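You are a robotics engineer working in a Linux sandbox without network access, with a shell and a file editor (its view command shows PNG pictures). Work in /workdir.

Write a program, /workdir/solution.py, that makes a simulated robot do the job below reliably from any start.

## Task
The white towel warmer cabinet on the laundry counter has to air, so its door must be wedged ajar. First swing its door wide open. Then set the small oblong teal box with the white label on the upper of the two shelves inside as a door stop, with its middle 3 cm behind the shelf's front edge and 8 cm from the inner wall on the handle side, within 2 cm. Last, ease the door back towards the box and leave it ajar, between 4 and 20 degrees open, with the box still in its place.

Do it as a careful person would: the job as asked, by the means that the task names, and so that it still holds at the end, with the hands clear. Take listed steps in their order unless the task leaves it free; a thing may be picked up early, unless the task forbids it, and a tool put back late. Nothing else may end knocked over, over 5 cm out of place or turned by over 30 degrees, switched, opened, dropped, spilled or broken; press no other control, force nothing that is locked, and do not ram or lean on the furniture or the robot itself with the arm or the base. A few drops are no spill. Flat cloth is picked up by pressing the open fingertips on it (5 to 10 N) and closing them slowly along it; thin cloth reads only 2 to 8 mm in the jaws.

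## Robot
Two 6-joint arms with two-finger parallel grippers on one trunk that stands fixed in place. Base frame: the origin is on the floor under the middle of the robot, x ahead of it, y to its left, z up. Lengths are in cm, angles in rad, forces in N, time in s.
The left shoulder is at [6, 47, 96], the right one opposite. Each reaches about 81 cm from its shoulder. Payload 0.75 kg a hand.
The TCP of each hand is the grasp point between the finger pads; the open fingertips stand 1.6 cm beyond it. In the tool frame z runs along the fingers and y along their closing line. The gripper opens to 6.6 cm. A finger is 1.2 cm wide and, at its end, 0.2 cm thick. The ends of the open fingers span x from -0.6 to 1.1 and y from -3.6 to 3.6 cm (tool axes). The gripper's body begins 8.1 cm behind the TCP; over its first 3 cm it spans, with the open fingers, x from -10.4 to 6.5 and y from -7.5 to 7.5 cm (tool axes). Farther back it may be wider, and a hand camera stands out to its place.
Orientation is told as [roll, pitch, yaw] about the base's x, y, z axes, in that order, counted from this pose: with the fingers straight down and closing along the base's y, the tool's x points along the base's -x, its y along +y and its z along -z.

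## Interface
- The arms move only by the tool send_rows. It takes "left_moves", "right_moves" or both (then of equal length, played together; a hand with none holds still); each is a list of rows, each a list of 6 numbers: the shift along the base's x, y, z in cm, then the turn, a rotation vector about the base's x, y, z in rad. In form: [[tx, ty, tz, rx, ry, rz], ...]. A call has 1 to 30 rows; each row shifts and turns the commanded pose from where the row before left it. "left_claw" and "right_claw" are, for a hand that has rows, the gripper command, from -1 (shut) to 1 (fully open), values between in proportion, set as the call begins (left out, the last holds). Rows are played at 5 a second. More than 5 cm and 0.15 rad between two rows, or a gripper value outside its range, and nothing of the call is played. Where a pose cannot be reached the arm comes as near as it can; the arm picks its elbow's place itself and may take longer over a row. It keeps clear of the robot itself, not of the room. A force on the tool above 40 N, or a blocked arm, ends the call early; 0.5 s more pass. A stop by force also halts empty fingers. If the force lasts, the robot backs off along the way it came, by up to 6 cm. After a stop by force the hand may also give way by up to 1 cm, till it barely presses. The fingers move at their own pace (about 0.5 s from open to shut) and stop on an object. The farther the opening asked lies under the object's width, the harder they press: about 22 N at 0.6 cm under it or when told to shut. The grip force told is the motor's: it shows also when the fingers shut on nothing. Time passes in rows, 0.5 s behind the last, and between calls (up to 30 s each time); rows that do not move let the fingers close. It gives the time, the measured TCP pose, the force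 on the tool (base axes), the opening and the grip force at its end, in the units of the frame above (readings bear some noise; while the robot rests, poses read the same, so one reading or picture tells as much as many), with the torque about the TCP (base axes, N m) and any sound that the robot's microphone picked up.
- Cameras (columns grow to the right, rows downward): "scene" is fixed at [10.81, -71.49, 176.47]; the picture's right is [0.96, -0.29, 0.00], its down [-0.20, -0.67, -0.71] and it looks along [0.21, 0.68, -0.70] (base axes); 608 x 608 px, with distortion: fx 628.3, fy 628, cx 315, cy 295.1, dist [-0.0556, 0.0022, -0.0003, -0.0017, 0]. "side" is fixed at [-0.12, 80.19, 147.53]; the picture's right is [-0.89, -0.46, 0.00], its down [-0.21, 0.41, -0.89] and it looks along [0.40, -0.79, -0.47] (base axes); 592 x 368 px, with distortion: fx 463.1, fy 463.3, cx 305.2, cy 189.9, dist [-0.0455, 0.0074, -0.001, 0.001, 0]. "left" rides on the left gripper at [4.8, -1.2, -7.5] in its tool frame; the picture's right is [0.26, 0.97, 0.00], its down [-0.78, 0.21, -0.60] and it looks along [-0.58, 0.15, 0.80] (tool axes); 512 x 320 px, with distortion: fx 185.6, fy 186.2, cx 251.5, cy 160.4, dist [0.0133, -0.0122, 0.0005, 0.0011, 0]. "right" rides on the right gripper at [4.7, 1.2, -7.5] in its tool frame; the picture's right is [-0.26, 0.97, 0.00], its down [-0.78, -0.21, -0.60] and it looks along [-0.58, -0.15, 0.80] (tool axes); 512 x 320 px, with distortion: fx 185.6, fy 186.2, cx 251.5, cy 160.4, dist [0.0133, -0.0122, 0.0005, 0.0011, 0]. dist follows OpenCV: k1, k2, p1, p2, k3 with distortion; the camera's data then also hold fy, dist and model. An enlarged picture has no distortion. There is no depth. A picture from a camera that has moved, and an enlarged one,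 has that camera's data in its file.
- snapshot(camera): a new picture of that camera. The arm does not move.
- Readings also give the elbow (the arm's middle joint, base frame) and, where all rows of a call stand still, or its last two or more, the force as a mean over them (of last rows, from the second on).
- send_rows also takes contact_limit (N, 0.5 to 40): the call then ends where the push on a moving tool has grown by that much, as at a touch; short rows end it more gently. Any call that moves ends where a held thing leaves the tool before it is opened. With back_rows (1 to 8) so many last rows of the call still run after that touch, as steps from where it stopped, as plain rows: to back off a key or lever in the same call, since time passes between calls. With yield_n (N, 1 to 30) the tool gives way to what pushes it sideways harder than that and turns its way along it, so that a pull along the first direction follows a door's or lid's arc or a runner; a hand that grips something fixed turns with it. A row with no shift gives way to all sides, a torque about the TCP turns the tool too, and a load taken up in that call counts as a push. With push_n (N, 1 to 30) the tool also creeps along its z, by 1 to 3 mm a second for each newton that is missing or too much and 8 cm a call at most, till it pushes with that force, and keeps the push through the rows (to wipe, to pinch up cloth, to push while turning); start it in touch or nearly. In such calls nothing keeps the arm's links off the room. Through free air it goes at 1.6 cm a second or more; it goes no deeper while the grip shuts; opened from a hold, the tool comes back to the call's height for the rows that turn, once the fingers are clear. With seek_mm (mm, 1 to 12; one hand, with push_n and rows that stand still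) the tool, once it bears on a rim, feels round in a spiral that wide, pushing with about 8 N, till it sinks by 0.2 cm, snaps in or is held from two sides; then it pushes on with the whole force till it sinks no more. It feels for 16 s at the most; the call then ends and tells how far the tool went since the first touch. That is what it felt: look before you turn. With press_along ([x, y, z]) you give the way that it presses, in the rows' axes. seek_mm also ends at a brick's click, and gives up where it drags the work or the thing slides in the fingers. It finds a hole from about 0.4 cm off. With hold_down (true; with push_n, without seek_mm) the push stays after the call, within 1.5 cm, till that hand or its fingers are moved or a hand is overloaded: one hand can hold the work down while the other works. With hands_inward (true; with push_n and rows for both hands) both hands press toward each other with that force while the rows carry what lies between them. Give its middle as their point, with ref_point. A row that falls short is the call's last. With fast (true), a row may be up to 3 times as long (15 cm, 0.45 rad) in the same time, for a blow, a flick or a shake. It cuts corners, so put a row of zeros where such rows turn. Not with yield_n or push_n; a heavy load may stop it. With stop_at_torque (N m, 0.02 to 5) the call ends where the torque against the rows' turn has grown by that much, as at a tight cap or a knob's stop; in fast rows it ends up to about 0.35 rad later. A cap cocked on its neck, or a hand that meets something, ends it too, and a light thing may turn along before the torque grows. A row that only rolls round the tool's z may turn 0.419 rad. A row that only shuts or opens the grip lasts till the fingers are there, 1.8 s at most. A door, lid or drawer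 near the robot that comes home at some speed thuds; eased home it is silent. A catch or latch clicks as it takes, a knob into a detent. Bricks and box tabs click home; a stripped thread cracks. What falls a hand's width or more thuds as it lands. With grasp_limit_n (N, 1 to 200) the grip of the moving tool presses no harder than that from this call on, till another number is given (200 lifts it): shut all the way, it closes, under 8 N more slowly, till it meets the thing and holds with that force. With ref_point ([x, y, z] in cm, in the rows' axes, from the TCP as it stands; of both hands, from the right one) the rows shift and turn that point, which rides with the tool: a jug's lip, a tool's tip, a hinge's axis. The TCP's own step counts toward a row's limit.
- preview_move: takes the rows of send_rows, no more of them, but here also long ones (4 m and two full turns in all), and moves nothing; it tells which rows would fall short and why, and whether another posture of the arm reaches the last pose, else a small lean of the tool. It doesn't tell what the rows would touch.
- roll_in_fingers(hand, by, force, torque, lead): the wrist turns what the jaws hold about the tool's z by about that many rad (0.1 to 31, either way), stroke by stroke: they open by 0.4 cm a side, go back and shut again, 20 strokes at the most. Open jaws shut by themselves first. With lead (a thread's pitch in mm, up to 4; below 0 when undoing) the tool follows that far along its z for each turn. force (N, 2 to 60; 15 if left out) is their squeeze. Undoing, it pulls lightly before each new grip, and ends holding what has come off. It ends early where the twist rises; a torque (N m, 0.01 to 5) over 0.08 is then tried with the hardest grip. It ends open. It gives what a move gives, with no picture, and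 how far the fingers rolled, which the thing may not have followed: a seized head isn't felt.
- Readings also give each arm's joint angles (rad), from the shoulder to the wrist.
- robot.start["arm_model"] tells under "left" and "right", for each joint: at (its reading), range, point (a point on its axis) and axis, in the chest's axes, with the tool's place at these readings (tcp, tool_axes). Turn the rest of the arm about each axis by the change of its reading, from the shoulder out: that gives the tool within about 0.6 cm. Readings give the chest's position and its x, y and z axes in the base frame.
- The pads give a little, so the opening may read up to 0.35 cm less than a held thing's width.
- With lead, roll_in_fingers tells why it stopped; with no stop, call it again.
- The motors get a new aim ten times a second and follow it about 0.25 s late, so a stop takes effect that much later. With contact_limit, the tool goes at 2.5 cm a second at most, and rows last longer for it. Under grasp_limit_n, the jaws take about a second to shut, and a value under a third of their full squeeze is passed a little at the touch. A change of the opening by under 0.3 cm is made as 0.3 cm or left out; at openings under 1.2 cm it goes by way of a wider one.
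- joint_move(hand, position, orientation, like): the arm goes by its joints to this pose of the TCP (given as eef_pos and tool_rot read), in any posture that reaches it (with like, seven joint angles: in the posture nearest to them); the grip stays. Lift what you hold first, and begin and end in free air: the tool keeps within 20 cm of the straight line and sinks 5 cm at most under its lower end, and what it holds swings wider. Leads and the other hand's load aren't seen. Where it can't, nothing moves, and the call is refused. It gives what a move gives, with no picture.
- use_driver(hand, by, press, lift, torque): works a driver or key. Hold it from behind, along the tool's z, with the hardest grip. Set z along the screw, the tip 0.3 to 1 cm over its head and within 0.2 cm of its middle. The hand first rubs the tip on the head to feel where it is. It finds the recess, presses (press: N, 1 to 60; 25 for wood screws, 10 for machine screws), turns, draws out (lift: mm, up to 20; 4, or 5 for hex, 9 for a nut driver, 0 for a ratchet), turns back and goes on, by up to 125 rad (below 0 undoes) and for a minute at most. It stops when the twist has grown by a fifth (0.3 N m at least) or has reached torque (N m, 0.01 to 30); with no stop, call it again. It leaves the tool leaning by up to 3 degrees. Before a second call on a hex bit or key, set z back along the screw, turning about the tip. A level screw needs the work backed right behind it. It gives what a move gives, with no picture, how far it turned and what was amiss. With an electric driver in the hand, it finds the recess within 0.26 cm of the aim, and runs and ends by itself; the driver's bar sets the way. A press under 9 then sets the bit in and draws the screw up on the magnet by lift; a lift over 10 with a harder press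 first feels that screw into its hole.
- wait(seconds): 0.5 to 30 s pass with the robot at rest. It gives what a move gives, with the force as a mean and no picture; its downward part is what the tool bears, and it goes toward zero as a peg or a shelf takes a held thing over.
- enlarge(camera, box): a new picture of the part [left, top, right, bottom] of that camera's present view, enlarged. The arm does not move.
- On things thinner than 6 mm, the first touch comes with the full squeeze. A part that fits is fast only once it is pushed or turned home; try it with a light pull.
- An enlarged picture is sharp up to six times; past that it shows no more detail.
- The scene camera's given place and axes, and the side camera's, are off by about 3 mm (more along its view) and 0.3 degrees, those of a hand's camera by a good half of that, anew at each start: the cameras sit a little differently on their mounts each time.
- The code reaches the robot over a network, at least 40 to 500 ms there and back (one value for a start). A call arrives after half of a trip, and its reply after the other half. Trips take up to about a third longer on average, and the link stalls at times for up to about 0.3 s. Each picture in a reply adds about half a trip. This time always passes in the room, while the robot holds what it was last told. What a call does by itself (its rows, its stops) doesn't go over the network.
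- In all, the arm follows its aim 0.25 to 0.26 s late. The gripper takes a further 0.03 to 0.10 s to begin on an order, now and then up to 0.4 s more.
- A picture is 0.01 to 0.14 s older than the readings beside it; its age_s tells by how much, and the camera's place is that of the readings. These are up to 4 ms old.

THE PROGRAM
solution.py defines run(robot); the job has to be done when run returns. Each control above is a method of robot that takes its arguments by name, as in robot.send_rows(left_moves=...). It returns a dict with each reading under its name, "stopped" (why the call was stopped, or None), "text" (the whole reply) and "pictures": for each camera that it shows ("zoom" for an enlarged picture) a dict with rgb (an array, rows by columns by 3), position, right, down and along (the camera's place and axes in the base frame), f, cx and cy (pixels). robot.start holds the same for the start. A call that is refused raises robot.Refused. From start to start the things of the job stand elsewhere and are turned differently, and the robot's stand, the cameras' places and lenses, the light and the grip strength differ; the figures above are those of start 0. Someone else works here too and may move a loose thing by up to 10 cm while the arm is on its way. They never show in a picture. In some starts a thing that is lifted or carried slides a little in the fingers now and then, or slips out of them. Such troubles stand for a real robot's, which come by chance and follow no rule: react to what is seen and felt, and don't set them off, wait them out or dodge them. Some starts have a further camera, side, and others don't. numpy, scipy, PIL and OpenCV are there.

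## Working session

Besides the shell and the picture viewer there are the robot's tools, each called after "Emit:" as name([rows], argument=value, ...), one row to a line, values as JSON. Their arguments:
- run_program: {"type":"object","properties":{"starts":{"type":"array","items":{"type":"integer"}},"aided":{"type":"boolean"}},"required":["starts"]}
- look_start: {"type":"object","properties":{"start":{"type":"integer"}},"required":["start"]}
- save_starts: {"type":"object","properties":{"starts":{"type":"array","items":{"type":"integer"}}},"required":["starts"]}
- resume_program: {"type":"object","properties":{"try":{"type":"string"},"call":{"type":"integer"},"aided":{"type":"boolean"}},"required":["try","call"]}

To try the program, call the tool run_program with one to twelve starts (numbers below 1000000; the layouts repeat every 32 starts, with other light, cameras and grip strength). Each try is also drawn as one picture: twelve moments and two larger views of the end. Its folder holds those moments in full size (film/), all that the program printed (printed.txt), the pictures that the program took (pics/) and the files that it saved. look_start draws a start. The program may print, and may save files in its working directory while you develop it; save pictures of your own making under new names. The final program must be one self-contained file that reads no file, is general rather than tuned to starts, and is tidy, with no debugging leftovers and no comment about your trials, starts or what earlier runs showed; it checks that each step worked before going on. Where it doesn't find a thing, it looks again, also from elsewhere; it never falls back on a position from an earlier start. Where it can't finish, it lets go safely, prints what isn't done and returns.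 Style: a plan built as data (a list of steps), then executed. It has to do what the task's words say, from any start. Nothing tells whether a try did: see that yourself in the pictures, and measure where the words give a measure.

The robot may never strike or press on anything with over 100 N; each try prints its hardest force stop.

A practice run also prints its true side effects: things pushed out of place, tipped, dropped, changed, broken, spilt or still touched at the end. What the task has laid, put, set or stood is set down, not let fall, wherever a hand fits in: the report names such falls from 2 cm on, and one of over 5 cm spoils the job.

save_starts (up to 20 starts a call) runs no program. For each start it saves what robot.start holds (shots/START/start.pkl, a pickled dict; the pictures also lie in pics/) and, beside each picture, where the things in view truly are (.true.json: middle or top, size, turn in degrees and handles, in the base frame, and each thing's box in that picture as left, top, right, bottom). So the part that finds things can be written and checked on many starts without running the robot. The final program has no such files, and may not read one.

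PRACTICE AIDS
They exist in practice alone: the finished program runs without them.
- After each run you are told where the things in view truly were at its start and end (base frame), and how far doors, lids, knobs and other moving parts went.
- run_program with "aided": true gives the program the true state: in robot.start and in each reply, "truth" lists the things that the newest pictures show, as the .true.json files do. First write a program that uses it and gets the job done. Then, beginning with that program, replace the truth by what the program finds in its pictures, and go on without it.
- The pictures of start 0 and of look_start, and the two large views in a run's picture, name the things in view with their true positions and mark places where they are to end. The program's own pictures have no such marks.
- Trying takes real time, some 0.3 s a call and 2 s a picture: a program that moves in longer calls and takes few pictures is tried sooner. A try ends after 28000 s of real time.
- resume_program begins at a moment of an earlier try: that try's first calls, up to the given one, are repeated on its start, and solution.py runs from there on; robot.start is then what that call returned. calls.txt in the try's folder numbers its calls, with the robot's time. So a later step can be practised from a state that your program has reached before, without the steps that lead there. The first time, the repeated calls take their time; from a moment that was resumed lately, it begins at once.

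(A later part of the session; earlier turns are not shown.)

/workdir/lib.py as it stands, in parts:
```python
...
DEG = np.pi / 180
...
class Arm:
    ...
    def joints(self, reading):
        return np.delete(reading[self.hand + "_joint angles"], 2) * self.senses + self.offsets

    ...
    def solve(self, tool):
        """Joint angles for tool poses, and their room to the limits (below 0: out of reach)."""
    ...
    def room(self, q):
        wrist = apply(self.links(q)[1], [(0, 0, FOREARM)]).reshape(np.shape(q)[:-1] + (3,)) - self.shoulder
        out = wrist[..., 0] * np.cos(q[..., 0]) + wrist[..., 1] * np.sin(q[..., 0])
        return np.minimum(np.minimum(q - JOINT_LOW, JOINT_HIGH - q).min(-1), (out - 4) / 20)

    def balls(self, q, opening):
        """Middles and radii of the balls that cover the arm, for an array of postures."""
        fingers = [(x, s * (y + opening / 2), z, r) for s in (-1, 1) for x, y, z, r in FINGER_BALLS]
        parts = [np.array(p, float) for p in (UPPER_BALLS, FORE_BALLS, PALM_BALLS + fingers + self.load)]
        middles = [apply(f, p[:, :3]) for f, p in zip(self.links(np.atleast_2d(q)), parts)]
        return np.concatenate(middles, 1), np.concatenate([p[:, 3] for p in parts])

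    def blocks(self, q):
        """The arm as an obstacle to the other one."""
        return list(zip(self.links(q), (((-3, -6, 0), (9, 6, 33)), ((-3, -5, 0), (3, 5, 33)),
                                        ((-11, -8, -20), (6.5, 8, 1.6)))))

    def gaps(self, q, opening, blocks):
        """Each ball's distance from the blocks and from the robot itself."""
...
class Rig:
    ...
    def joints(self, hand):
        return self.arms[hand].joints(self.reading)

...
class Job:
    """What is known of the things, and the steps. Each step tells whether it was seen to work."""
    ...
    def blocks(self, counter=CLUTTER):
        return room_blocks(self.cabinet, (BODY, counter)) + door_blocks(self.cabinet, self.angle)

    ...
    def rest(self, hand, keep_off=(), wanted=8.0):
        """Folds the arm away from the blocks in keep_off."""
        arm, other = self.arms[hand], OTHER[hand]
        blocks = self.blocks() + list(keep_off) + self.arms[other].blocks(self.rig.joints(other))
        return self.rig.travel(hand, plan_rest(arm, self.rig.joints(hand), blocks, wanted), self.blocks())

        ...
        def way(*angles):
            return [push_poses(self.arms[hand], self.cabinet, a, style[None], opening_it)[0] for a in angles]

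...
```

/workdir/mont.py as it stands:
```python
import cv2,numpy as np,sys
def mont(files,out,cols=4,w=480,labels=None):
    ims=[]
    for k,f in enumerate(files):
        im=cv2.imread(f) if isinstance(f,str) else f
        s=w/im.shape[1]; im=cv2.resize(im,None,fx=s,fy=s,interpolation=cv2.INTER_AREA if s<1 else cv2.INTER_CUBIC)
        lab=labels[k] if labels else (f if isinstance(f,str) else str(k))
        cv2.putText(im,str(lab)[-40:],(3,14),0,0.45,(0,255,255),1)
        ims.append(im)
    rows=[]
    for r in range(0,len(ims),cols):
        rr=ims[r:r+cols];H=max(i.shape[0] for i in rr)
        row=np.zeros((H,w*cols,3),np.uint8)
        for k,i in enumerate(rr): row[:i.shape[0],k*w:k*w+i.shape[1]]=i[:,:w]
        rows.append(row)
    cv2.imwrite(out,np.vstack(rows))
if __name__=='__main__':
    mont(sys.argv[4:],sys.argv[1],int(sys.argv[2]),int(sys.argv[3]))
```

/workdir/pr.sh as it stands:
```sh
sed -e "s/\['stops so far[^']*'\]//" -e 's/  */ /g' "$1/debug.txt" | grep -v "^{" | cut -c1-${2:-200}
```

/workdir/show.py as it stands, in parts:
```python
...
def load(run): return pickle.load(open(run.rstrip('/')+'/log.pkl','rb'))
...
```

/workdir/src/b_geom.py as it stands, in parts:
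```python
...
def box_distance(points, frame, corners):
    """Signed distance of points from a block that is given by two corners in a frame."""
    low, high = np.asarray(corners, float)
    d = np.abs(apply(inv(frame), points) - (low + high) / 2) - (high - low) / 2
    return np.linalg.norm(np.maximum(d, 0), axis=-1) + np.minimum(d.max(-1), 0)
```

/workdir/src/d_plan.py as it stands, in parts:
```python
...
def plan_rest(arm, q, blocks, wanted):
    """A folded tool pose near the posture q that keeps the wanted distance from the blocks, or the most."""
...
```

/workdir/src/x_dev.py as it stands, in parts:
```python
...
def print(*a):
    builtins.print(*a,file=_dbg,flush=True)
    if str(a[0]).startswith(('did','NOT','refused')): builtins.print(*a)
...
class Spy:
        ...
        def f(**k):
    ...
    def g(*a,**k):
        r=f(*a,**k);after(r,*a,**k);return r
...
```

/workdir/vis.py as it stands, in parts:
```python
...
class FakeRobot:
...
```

Emit:
run_program(starts=[2,3,4,5,6,7,9,10], aided=true)

```text
start 2: the program ran to its end; ended at 169 s after 86 calls; force stops 0; side effects: none; picture: runs/017_start2/film.png
truly, at the start (base frame, cm): towel warmer door middle [61.3, -1.1, 100.9], turned to 0.0 degrees (shut 0.0, open 110.0); slide box middle [44.2, -27.8, 83.7], turned -90.0 degrees
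truly, at the end (base frame, cm): towel warmer door middle [57.3, -1.0, 100.9], turned to 11.1 degrees (shut 0.0, open 110.0); slide box middle [66.8, -11.1, 103.5], turned -90.0 degrees
truly, parts that move: towel warmer door turns from 0 (shut) to 110 (open) degrees: 0 at the start, 0 to 96.7 on the way, 11.1 at the end; towel warmer switch turns from -7 (shut) to 7 (open) degrees: -7 at the start, -7 to -7 on the way, -7 at the end; cleaning top drawer slides from 0 (shut) to 360 (open) mm: 0 at the start, 0 to 0 on the way, 0 at the end

start 3: the program ran to its end; ended at 181 s after 88 calls; force stops 0; side effects: none; picture: runs/017_start3/film.png
truly, at the start (base frame, cm): towel warmer door middle [61.3, -1.1, 100.9], turned to 0.0 degrees (shut 0.0, open 110.0); slide box middle [45.5, -28.1, 83.7], turned -90.0 degrees
truly, at the end (base frame, cm): towel warmer door middle [57.3, -1.0, 100.9], turned to 11.0 degrees (shut 0.0, open 110.0); slide box middle [66.7, -11.7, 103.5], turned -95.0 degrees
truly, parts that move: towel warmer door turns from 0 (shut) to 110 (open) degrees: 0 at the start, 0 to 95.9 on the way, 11 at the end; towel warmer switch turns from -7 (shut) to 7 (open) degrees: -7 at the start, -7 to -7 on the way, -7 at the end; cleaning top drawer slides from 0 (shut) to 360 (open) mm: 0 at the start, 0 to 0 on the way, 0 at the end

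start 4: the program ran to its end; ended at 201 s after 87 calls; force stops 1, the hardest at 40 N; side effects: none; picture: runs/017_start4/film.png
truly, at the start (base frame, cm): towel warmer door middle [61.3, -1.1, 100.9], turned to 0.0 degrees (shut 0.0, open 110.0); slide box middle [43.6, -26.9, 83.7], turned -90.0 degrees; towel warmer switch middle [61.4, -16.0, 84.4], turned to -7.0 degrees (shut -7.0, open 7.0)
truly, at the end (base frame, cm): towel warmer door middle [57.3, -1.0, 100.9], turned to 11.1 degrees (shut 0.0, open 110.0); slide box middle [66.8, -10.8, 103.5], turned -90.0 degrees
truly, parts that move: towel warmer door turns from 0 (shut) to 110 (open) degrees: 0 at the start, 0 to 96.9 on the way, 11.1 at the end; towel warmer switch turns from -7 (shut) to 7 (open) degrees: -7 at the start, -7 to -7 on the way, -7 at the end; cleaning top drawer slides from 0 (shut) to 360 (open) mm: 0 at the start, 0 to 0 on the way, 0 at the end
did not work: clear the hands

start 5: the program ran to its end; ended at 204 s after 96 calls; force stops 0; side effects: none; picture: runs/017_start5/film.png
truly, at the start (base frame, cm): towel warmer door middle [61.3, 23.9, 100.9], turned to 0.0 degrees (shut 0.0, open 110.0); slide box middle [45.7, -3.4, 83.7], turned -90.0 degrees
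truly, at the end (base frame, cm): towel warmer door middle [57.1, 24.0, 100.9], turned to 11.6 degrees (shut 0.0, open 110.0); slide box middle [67.1, 13.8, 103.5], turned -91.0 degrees; top towel warmer shelf top [75.8, 24.0, 100.8], turned -90.0 degrees
truly, parts that move: towel warmer door turns from 0 (shut) to 110 (open) degrees: 0 at the start, 0 to 97.3 on the way, 11.6 at the end; towel warmer switch turns from -7 (shut) to 7 (open) degrees: -7 at the start, -7 to -7 on the way, -7 at the end; cleaning top drawer slides from 0 (shut) to 360 (open) mm: 0 at the start, 0 to 0 on the way, 0 at the end
did not work: set the box on the upper shelf

start 6: the program ran to its end; ended at 174 s after 89 calls; force stops 0; side effects: none; picture: runs/017_start6/film.png
truly, at the start (base frame, cm): towel warmer door middle [61.3, -1.1, 100.9], turned to 0.0 degrees (shut 0.0, open 110.0); slide box middle [44.1, -26.3, 83.7], turned -90.0 degrees
truly, at the end (base frame, cm): towel warmer door middle [57.2, -1.0, 100.9], turned to 11.3 degrees (shut 0.0, open 110.0); slide box middle [66.6, -11.2, 103.5], turned -91.0 degrees
truly, parts that move: towel warmer door turns from 0 (shut) to 110 (open) degrees: 0 at the start, 0 to 96.8 on the way, 11.3 at the end; towel warmer switch turns from -7 (shut) to 7 (open) degrees: -7 at the start, -7 to -7 on the way, -7 at the end; cleaning top drawer slides from 0 (shut) to 360 (open) mm: 0 at the start, 0 to 0 on the way, 0 at the end

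start 7: the program ran to its end; ended at 154 s after 82 calls; force stops 0; side effects: none; picture: runs/017_start7/film.png
truly, at the start (base frame, cm): towel warmer door middle [61.3, 23.9, 100.9], turned to 0.0 degrees (shut 0.0, open 110.0); slide box middle [44.8, -2.2, 83.7], turned -90.0 degrees
truly, at the end (base frame, cm): towel warmer door middle [57.2, 24.0, 100.9], turned to 11.2 degrees (shut 0.0, open 110.0); slide box middle [66.9, 14.0, 103.5], turned -89.0 degrees; top towel warmer shelf top [75.8, 24.0, 100.8], turned -90.0 degrees
truly, parts that move: towel warmer door turns from 0 (shut) to 110 (open) degrees: 0 at the start, 0 to 97 on the way, 11.2 at the end; towel warmer switch turns from -7 (shut) to 7 (open) degrees: -7 at the start, -7 to -7 on the way, -7 at the end; cleaning top drawer slides from 0 (shut) to 360 (open) mm: 0 at the start, 0 to 0 on the way, 0 at the end

start 9: the program ran to its end; ended at 174 s after 79 calls; force stops 0; side effects: none; picture: runs/017_start9/film.png
truly, at the start (base frame, cm): towel warmer door middle [61.3, 23.9, 100.9], turned to 0.0 degrees (shut 0.0, open 110.0); slide box middle [45.7, -2.8, 83.7], turned -90.0 degrees
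truly, at the end (base frame, cm): towel warmer door middle [57.3, 24.0, 100.9], turned to 11.1 degrees (shut 0.0, open 110.0); slide box middle [67.1, 13.5, 103.5], turned -90.0 degrees; top towel warmer shelf top [75.8, 24.0, 100.8], turned -90.0 degrees
truly, parts that move: towel warmer door turns from 0 (shut) to 110 (open) degrees: 0 at the start, 0 to 97.3 on the way, 11.1 at the end; towel warmer switch turns from -7 (shut) to 7 (open) degrees: -7 at the start, -7 to -7 on the way, -7 at the end; cleaning top drawer slides from 0 (shut) to 360 (open) mm: 0 at the start, 0 to 0 on the way, 0 at the end

start 10: the program ran to its end; ended at 165 s after 85 calls; force stops 0; side effects: none; picture: runs/017_start10/film.png
truly, at the start (base frame, cm): towel warmer door middle [61.3, -1.1, 100.9], turned to 0.0 degrees (shut 0.0, open 110.0); slide box middle [45.9, -28.7, 83.7], turned -90.0 degrees
truly, at the end (base frame, cm): towel warmer door middle [57.1, -1.0, 100.9], turned to 11.7 degrees (shut 0.0, open 110.0); slide box middle [67.0, -11.4, 103.5], turned -89.0 degrees
truly, parts that move: towel warmer door turns from 0 (shut) to 110 (open) degrees: 0 at the start, 0 to 96.7 on the way, 11.7 at the end; towel warmer switch turns from -7 (shut) to 7 (open) degrees: -7 at the start, -7 to -7 on the way, -7 at the end; cleaning top drawer slides from 0 (shut) to 360 (open) mm: 0 at the start, 0 to 0 on the way, 0 at the end
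```

```bash
cd /workdir; sh pr.sh runs/017_start4 230 | awk '/done: check the box/{p=1} p{print}'; echo; sh pr.sh runs/017_start5 170 | awk '/done: pick up/{p=1} p{print} /done: find the box/&&p{exit}' | grep -v "look #"
```

```text
done: check the box's place
 door #62 96.0 lead 92 expected 96.0 true 96.9
 plan push 3.5 left [ 39. 111.5 0. ] [25. 15. 0.] 31
 #63 t138 r 16 [ 22.6 -16.6 144.9] F [ -6 -4 -18] w 6.6 0.2 [ 1. -0.3 0.9 0.1 1.2 -0. ] 
 #64 t141 l 6 [ 28.6 55.1 116. ] F [-1 -2 -1] w 0.0 16.1 [-0.3 -0.3 1.6 0. 1.9 -0.3] 
 #65 t148 l 27 [ 23. 31.2 111.8] F [1 1 6] w 0.0 15.6 [ 1.7 -1. 2.6 -1.3 1.3 1.5] 
 #66 t155 l 30 [ 24.6 4.9 110.7] F [-3 11 -2] w 0.0 15.8 [ 1.4 -0.1 2.1 -1.6 0.7 1.8] 
 #67 t161 l 24 [ 37.7 -11.9 110.3] F [-6 18 -3] w 0.0 15.9 [ 1.2 0.5 1.2 -1.3 0.6 1.4] 
 door #69 32.0 lead 76 expected 33.6 true 32.2
 #70 t165 l 5 [ 35. -8.9 109.9] F [ 6 -19 1] w 0.0 15.9 [ 1.3 0.4 1.4 -1.3 0.6 1.5] 
 door #72 32.0 lead 80 expected 32.0 true 32.1
 plan push 3.2 left [ 27. 111.5 0. ] [25. 15. 90.] 11
 #73 t172 l 16 [ 42.3 0.1 111.2] F [-1 -1 -6] w 0.0 16.1 [ 1.1 0.3 1.5 -1.3 0.6 -0.1] 
 #74 t176 l 15 [ 52.3 -5.2 113.5] F [-13 21 -6] w 0.0 15.9 [ 1. 0.6 0.9 -1.1 0.7 -0.4] 
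 door #76 12.0 lead 138 expected 14.9 true 12.4
 #77 t180 l 4 [ 52.9 -5.6 111.5] F [-13 22 -5] w 0.0 16.3 [ 1. 0.7 0.8 -1.1 0.7 -0.4] 
 #78 t181 l 3 [ 50.3 -4.9 109.3] F [ 13 -22 0] w 0.0 15.6 [ 1. 0.6 1. -1.2 0.7 -0.3] 
 door #80 11.0 lead 151 expected 11.0 true 11.1
done: ease the door back until it is ajar
 #81 t192 l 30 [ 31.8 6.7 155. ] F [ 1 -1 -1] w 0.0 15.7 [ 1.2 0.3 0.2 -0.7 0.8 -0.6] 
 #82 t195 l 30 [ 31.4 24.4 160.4] F [ 0 2 -4] w 1.0 0.1 [ 1.2 -0.1 0.8 -1.8 0.9 -0.1] ['stopped in row 11 (left hand): the force on the tool passed its limit at 40 N (the readings are from after the stop); the commanded pose is no
did not work: clear the hands
 door #84 11.0 lead 154 expected 11.0 true 11.1
done: ease the door back until it is ajar
 #85 t200 l 6 [ 31.4 23.6 160.2] F [ 0 0 -1] w 6.52 0.0 [ 1.2 -0. 0.8 -1.8 0.9 -0.1] 
 door #87 11.0 lead 153 expected 11.0 true 11.1
done: clear the hands
END {'left': (array([0., 0., 0., 0., 0., 0.]), array([0., 0., 0.])), 'right': (array([ 1.6, 0.4, -0.5, -5.4, 1.5, 2. ]), array([ 1. , 0.9, -0.1]))} cpu 37

done: pick up the box
 #46 t97 l 15 [47.7 6.1 99.5] F [-2 6 -1] w 0.0 20.8 [ 1. 0.5 1.4 -1.2 1. 1.6] ['stopped in row 10 (left hand): the held thing left the tool; the commanded pose is now th
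did not work: set the box on the upper shelf
 door #49 96.5 lead 108 expected 96.5 true 97.3
 search box #49 (array([42.09, 0.64, 83.64]), 13, 0) merit 141 ([42.4, 0.6, 83.7], -77.0, 0)
done: find the box
```

View /workdir/runs/017_start4/film.png

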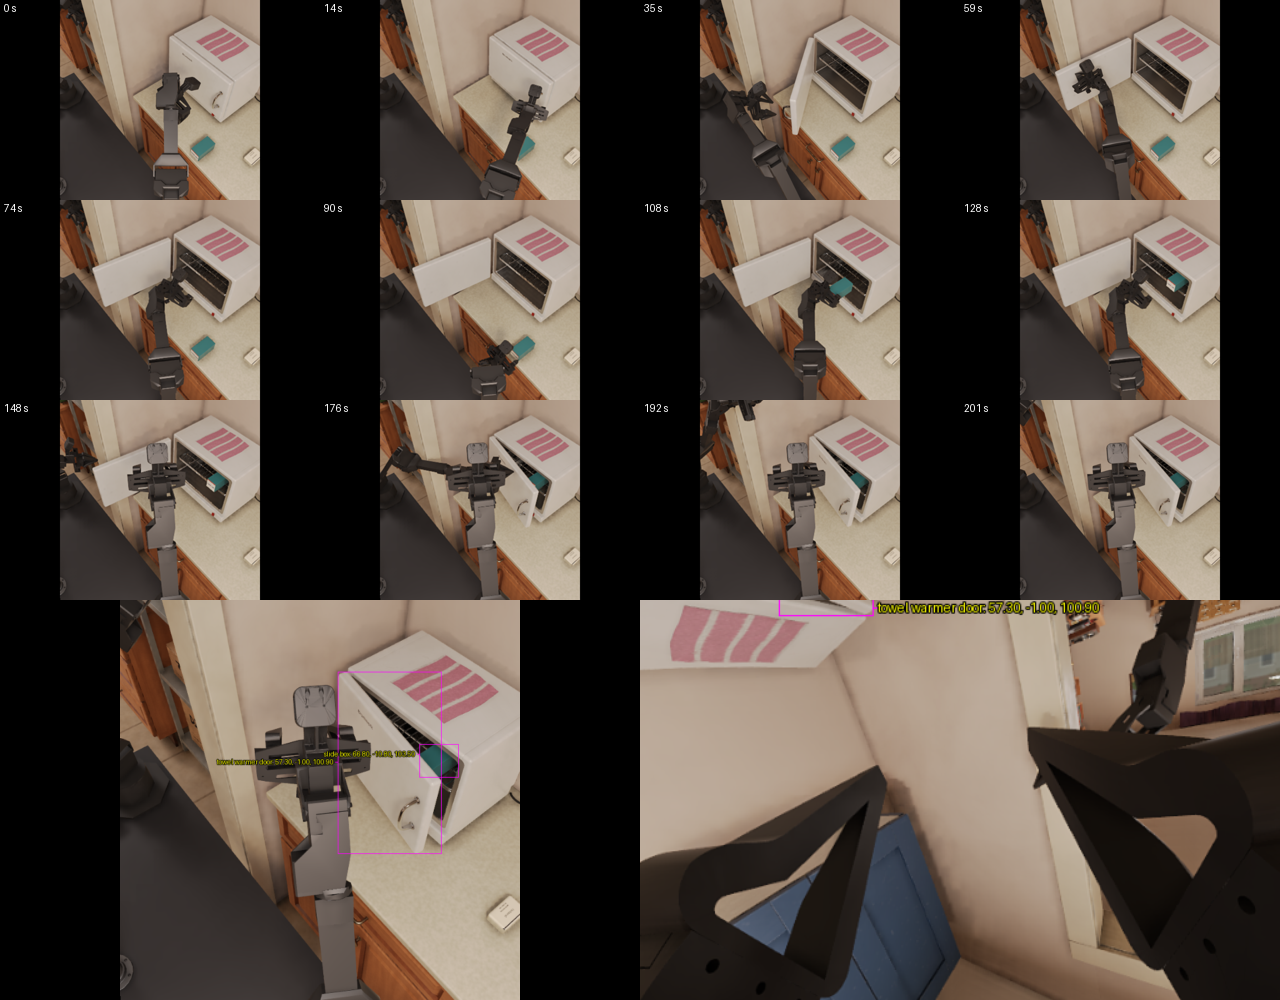

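```bash
cd /workdir && ls runs/017_start4/film; cat > t12.py <<'E'
from show import *
np.set_printoptions(suppress=True,linewidth=200,precision=2)
L={e['n']:e for e in load('runs/017_start4')}
e=L[80];st=dict(e['reading']);st['pictures']={};st['arm_model']=dev.load(4)[0]['arm_model']
j=Job(FakeRobot(st));j.cabinet=[f for f in e['fits'] if f[0]=='cab'][0][2];j.angle=11*DEG;print(j.cabinet[:3,3])
arm=j.arms['left'];bl=j.blocks()+j.arms['right'].blocks(j.rig.joints('right'))
t=plan_rest(arm,j.rig.joints('left'),bl,14);print('from',j.rig.joints('left'),'rest',t[:3,3],arm.solve(t))
def fol(hand,way,step):
    q=arm.solve(way)[0];g=arm.gaps(q,0,bl)
    for k in range(0,len(q),max(len(q)//14,1)): print(way[k][:3,3],q[k],g[k].min().round(1),g[k].argmin(),arm.room(q[k]).round(2))
    return True
j.rig.follow=fol
for seed in range(3):
    j.rig.rng=np.random.default_rng(seed);print('seed',seed);j.rest('left',wanted=14)
q=arm.joints(L[84]['reading']);m,r=arm.balls(q,0);d=np.array([box_distance(m,*b)[0]-r for b in bl]);k=np.unravel_index(d.argmin(),d.shape);print('after stop',q,d.min(),k,m[0,k[1]])
E
python t12.py; python mont.py v/m.png 2 800 runs/017_start4/film/*11* runs/017_start4/film/*10* 2>&1 | tail -1; python show.py runs/017_start4 83 84 raw
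```

```text
00_0s.png
01_14s.png
02_35s.png
03_59s.png
04_74s.png
05_90s.png
06_108s.png
07_128s.png
08_148s.png
09_176s.png
10_192s.png
11_201s.png
[60.68 20.21  0.  ]
from [-1.03  0.6   1.04  1.18  0.66  0.29] rest [ 30.82  71.83 142.92] (array([ 0.79, -0.3 ,  1.  ,  0.  ,  1.2 , -0.  ]), np.float64(0.5800000000000005))
seed 0
[ 49.74  -4.81 111.2 ] [-1.04  0.57  1.04  1.18  0.66  0.28] 4.5 48 0.46
[ 42.34  -1.33 128.99] [-1.12  0.28  1.04  1.12  0.69  0.18] 9.3 17 0.49
[ 34.04   7.16 143.81] [-1.2  -0.02  1.05  1.06  0.72  0.07] 9.5 22 0.52
[ 26.4   19.72 154.48] [-1.27 -0.31  1.05  1.    0.74 -0.03] 4.2 31 0.54
[ 22.57  31.35 160.74] [-1.26 -0.49  1.    0.98  0.73 -0.05] 5.0 48 0.11
[ 23.26  38.   166.52] [-0.99 -0.41  0.79  0.98  0.61  0.12] 4.3 42 0.05
[ 22.6   43.84 169.72] [-0.73 -0.35  0.65  1.01  0.54  0.3 ] 4.9 42 0.01
[ 23.51  48.   169.97] [-0.61 -0.29  0.57  1.25  0.61  0.44] 5.0 32 0.08
[ 23.01  52.63 169.72] [-0.36 -0.29  0.62  1.41  0.61  0.2 ] 4.0 32 0.14
[ 23.33  58.65 166.09] [-0.11 -0.34  0.77  1.43  0.75  0.16] 5.4 28 0.21
[ 26.13  62.23 161.8 ] [ 0.07 -0.34  0.82  1.16  0.85  0.12] 4.1 28 0.29
[ 28.31  65.25 157.37] [ 0.24 -0.33  0.86  0.9   0.93  0.09] 5.6 28 0.36
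[ 29.94  68.17 152.19] [ 0.42 -0.32  0.91  0.6   1.02  0.06] 8.7 23 0.45
[ 30.72  70.4  147.21] [ 0.6  -0.31  0.95  0.3   1.11  0.03] 10.1 23 0.53
[ 30.82  71.83 142.92] [ 0.79 -0.3   1.    0.    1.2  -0.  ] 11.7 0 0.58
seed 1
[ 49.68  -5.27 112.17] [-1.04  0.57  1.02  1.17  0.64  0.3 ] 4.4 48 0.44
[ 44.05  -5.   129.59] [-1.08  0.4   0.89  1.08  0.55  0.33] 8.4 16 0.35
[ 36.31   0.29 146.31] [-1.13  0.22  0.77  1.    0.45  0.36] 8.2 20 0.25
[ 27.23  10.75 160.64] [-1.17  0.05  0.64  0.91  0.35  0.39] 7.9 36 0.15
[ 21.86  24.79 169.43] [-1.11 -0.11  0.55  0.84  0.29  0.36] 4.6 30 0.09
[ 18.53  36.47 173.09] [-0.94 -0.22  0.49  0.81  0.27  0.27] 7.5 30 0.07
[ 21.07  39.33 172.31] [-0.77 -0.25  0.54  0.87  0.33  0.23] 5.9 30 0.12
[ 22.99  43.11 171.37] [-0.59 -0.28  0.58  0.93  0.4   0.19] 4.6 42 0.12
[ 23.84  47.41 170.36] [-0.41 -0.31  0.63  1.    0.46  0.15] 4.5 41 0.1
[ 23.69  52.01 168.87] [-0.25 -0.35  0.71  1.1   0.54  0.16] 4.5 32 0.08
[ 24.02  55.38 167.35] [-0.1  -0.36  0.73  1.07  0.61  0.14] 4.6 32 0.1
[ 26.66  58.71 164.05] [ 0.07 -0.35  0.77  0.89  0.71  0.11] 4.2 32 0.19
[ 28.47  62.35 160.29] [ 0.24 -0.33  0.81  0.71  0.81  0.08] 5.7 32 0.27
[ 29.92  65.45 156.06] [ 0.39 -0.32  0.85  0.53  0.91  0.05] 7.7 32 0.36
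[ 30.86  68.04 151.58] [ 0.52 -0.32  0.9   0.36  1.01  0.04] 9.7 23 0.45
[ 31.12  70.2  147.13] [ 0.65 -0.31  0.95  0.18  1.1   0.02] 10.8 23 0.53
[ 30.82  71.83 142.92] [ 0.79 -0.3   1.    0.    1.2  -0.  ] 11.7 0 0.58
seed 2
[ 50.19  -4.7  109.7 ] [-1.03  0.59  1.04  1.15  0.67  0.3 ] 4.0 48 0.47
[ 46.35  -3.1  114.91] [-1.04  0.45  1.01  0.74  0.77  0.43] 7.1 14 0.57
[ 40.15  -2.49 120.47] [-1.05  0.31  0.99  0.32  0.88  0.56] 7.4 17 0.57
[ 31.73  -1.68 127.46] [-1.06  0.16  0.96 -0.1   0.98  0.69] 6.0 20 0.54
[ 21.53   1.16 135.99] [-1.06  0.02  0.93 -0.51  1.09  0.82] 5.9 22 0.51
[ 10.43   7.73 145.08] [-1.07 -0.12  0.91 -0.93  1.19  0.94] 7.1 24 0.49
[ 10.76  13.14 146.99] [-0.95 -0.24  0.95 -0.99  1.27  0.73] 7.7 24 0.53
[ 15.31  18.66 145.99] [-0.74 -0.37  1.03 -0.86  1.32  0.31] 5.5 36 0.45
[ 18.09  24.6  144.57] [-0.53 -0.51  1.12 -0.74  1.38 -0.1 ] 6.2 29 0.18
[ 22.04  32.84 134.69] [-0.4  -0.72  1.44 -0.35  1.44 -0.24] 5.0 29 0.03
[ 23.6   40.12 124.49] [-0.37 -0.86  1.77 -0.    1.45 -0.19] 4.0 29 0.03
[ 23.7   45.12 122.45] [-0.13 -0.9   1.83  0.02  1.47 -0.39] 4.2 42 0.02
[ 24.76  50.33 124.69] [ 0.26 -0.83  1.73 -0.08  1.5  -0.64] 4.7 32 0.08
[ 27.61  62.75 133.83] [ 0.59 -0.59  1.41  0.05  1.34 -0.4 ] 7.6 32 0.3
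[ 30.82  71.83 142.92] [ 0.79 -0.3   1.    0.    1.2  -0.  ] 11.7 0 0.58
after stop [-1.18 -0.05  0.78  1.77  0.87  0.1 ] 0.23462990894716151 (np.int64(3), np.int64(30)) [ 26.99  27.96 153.03]
```

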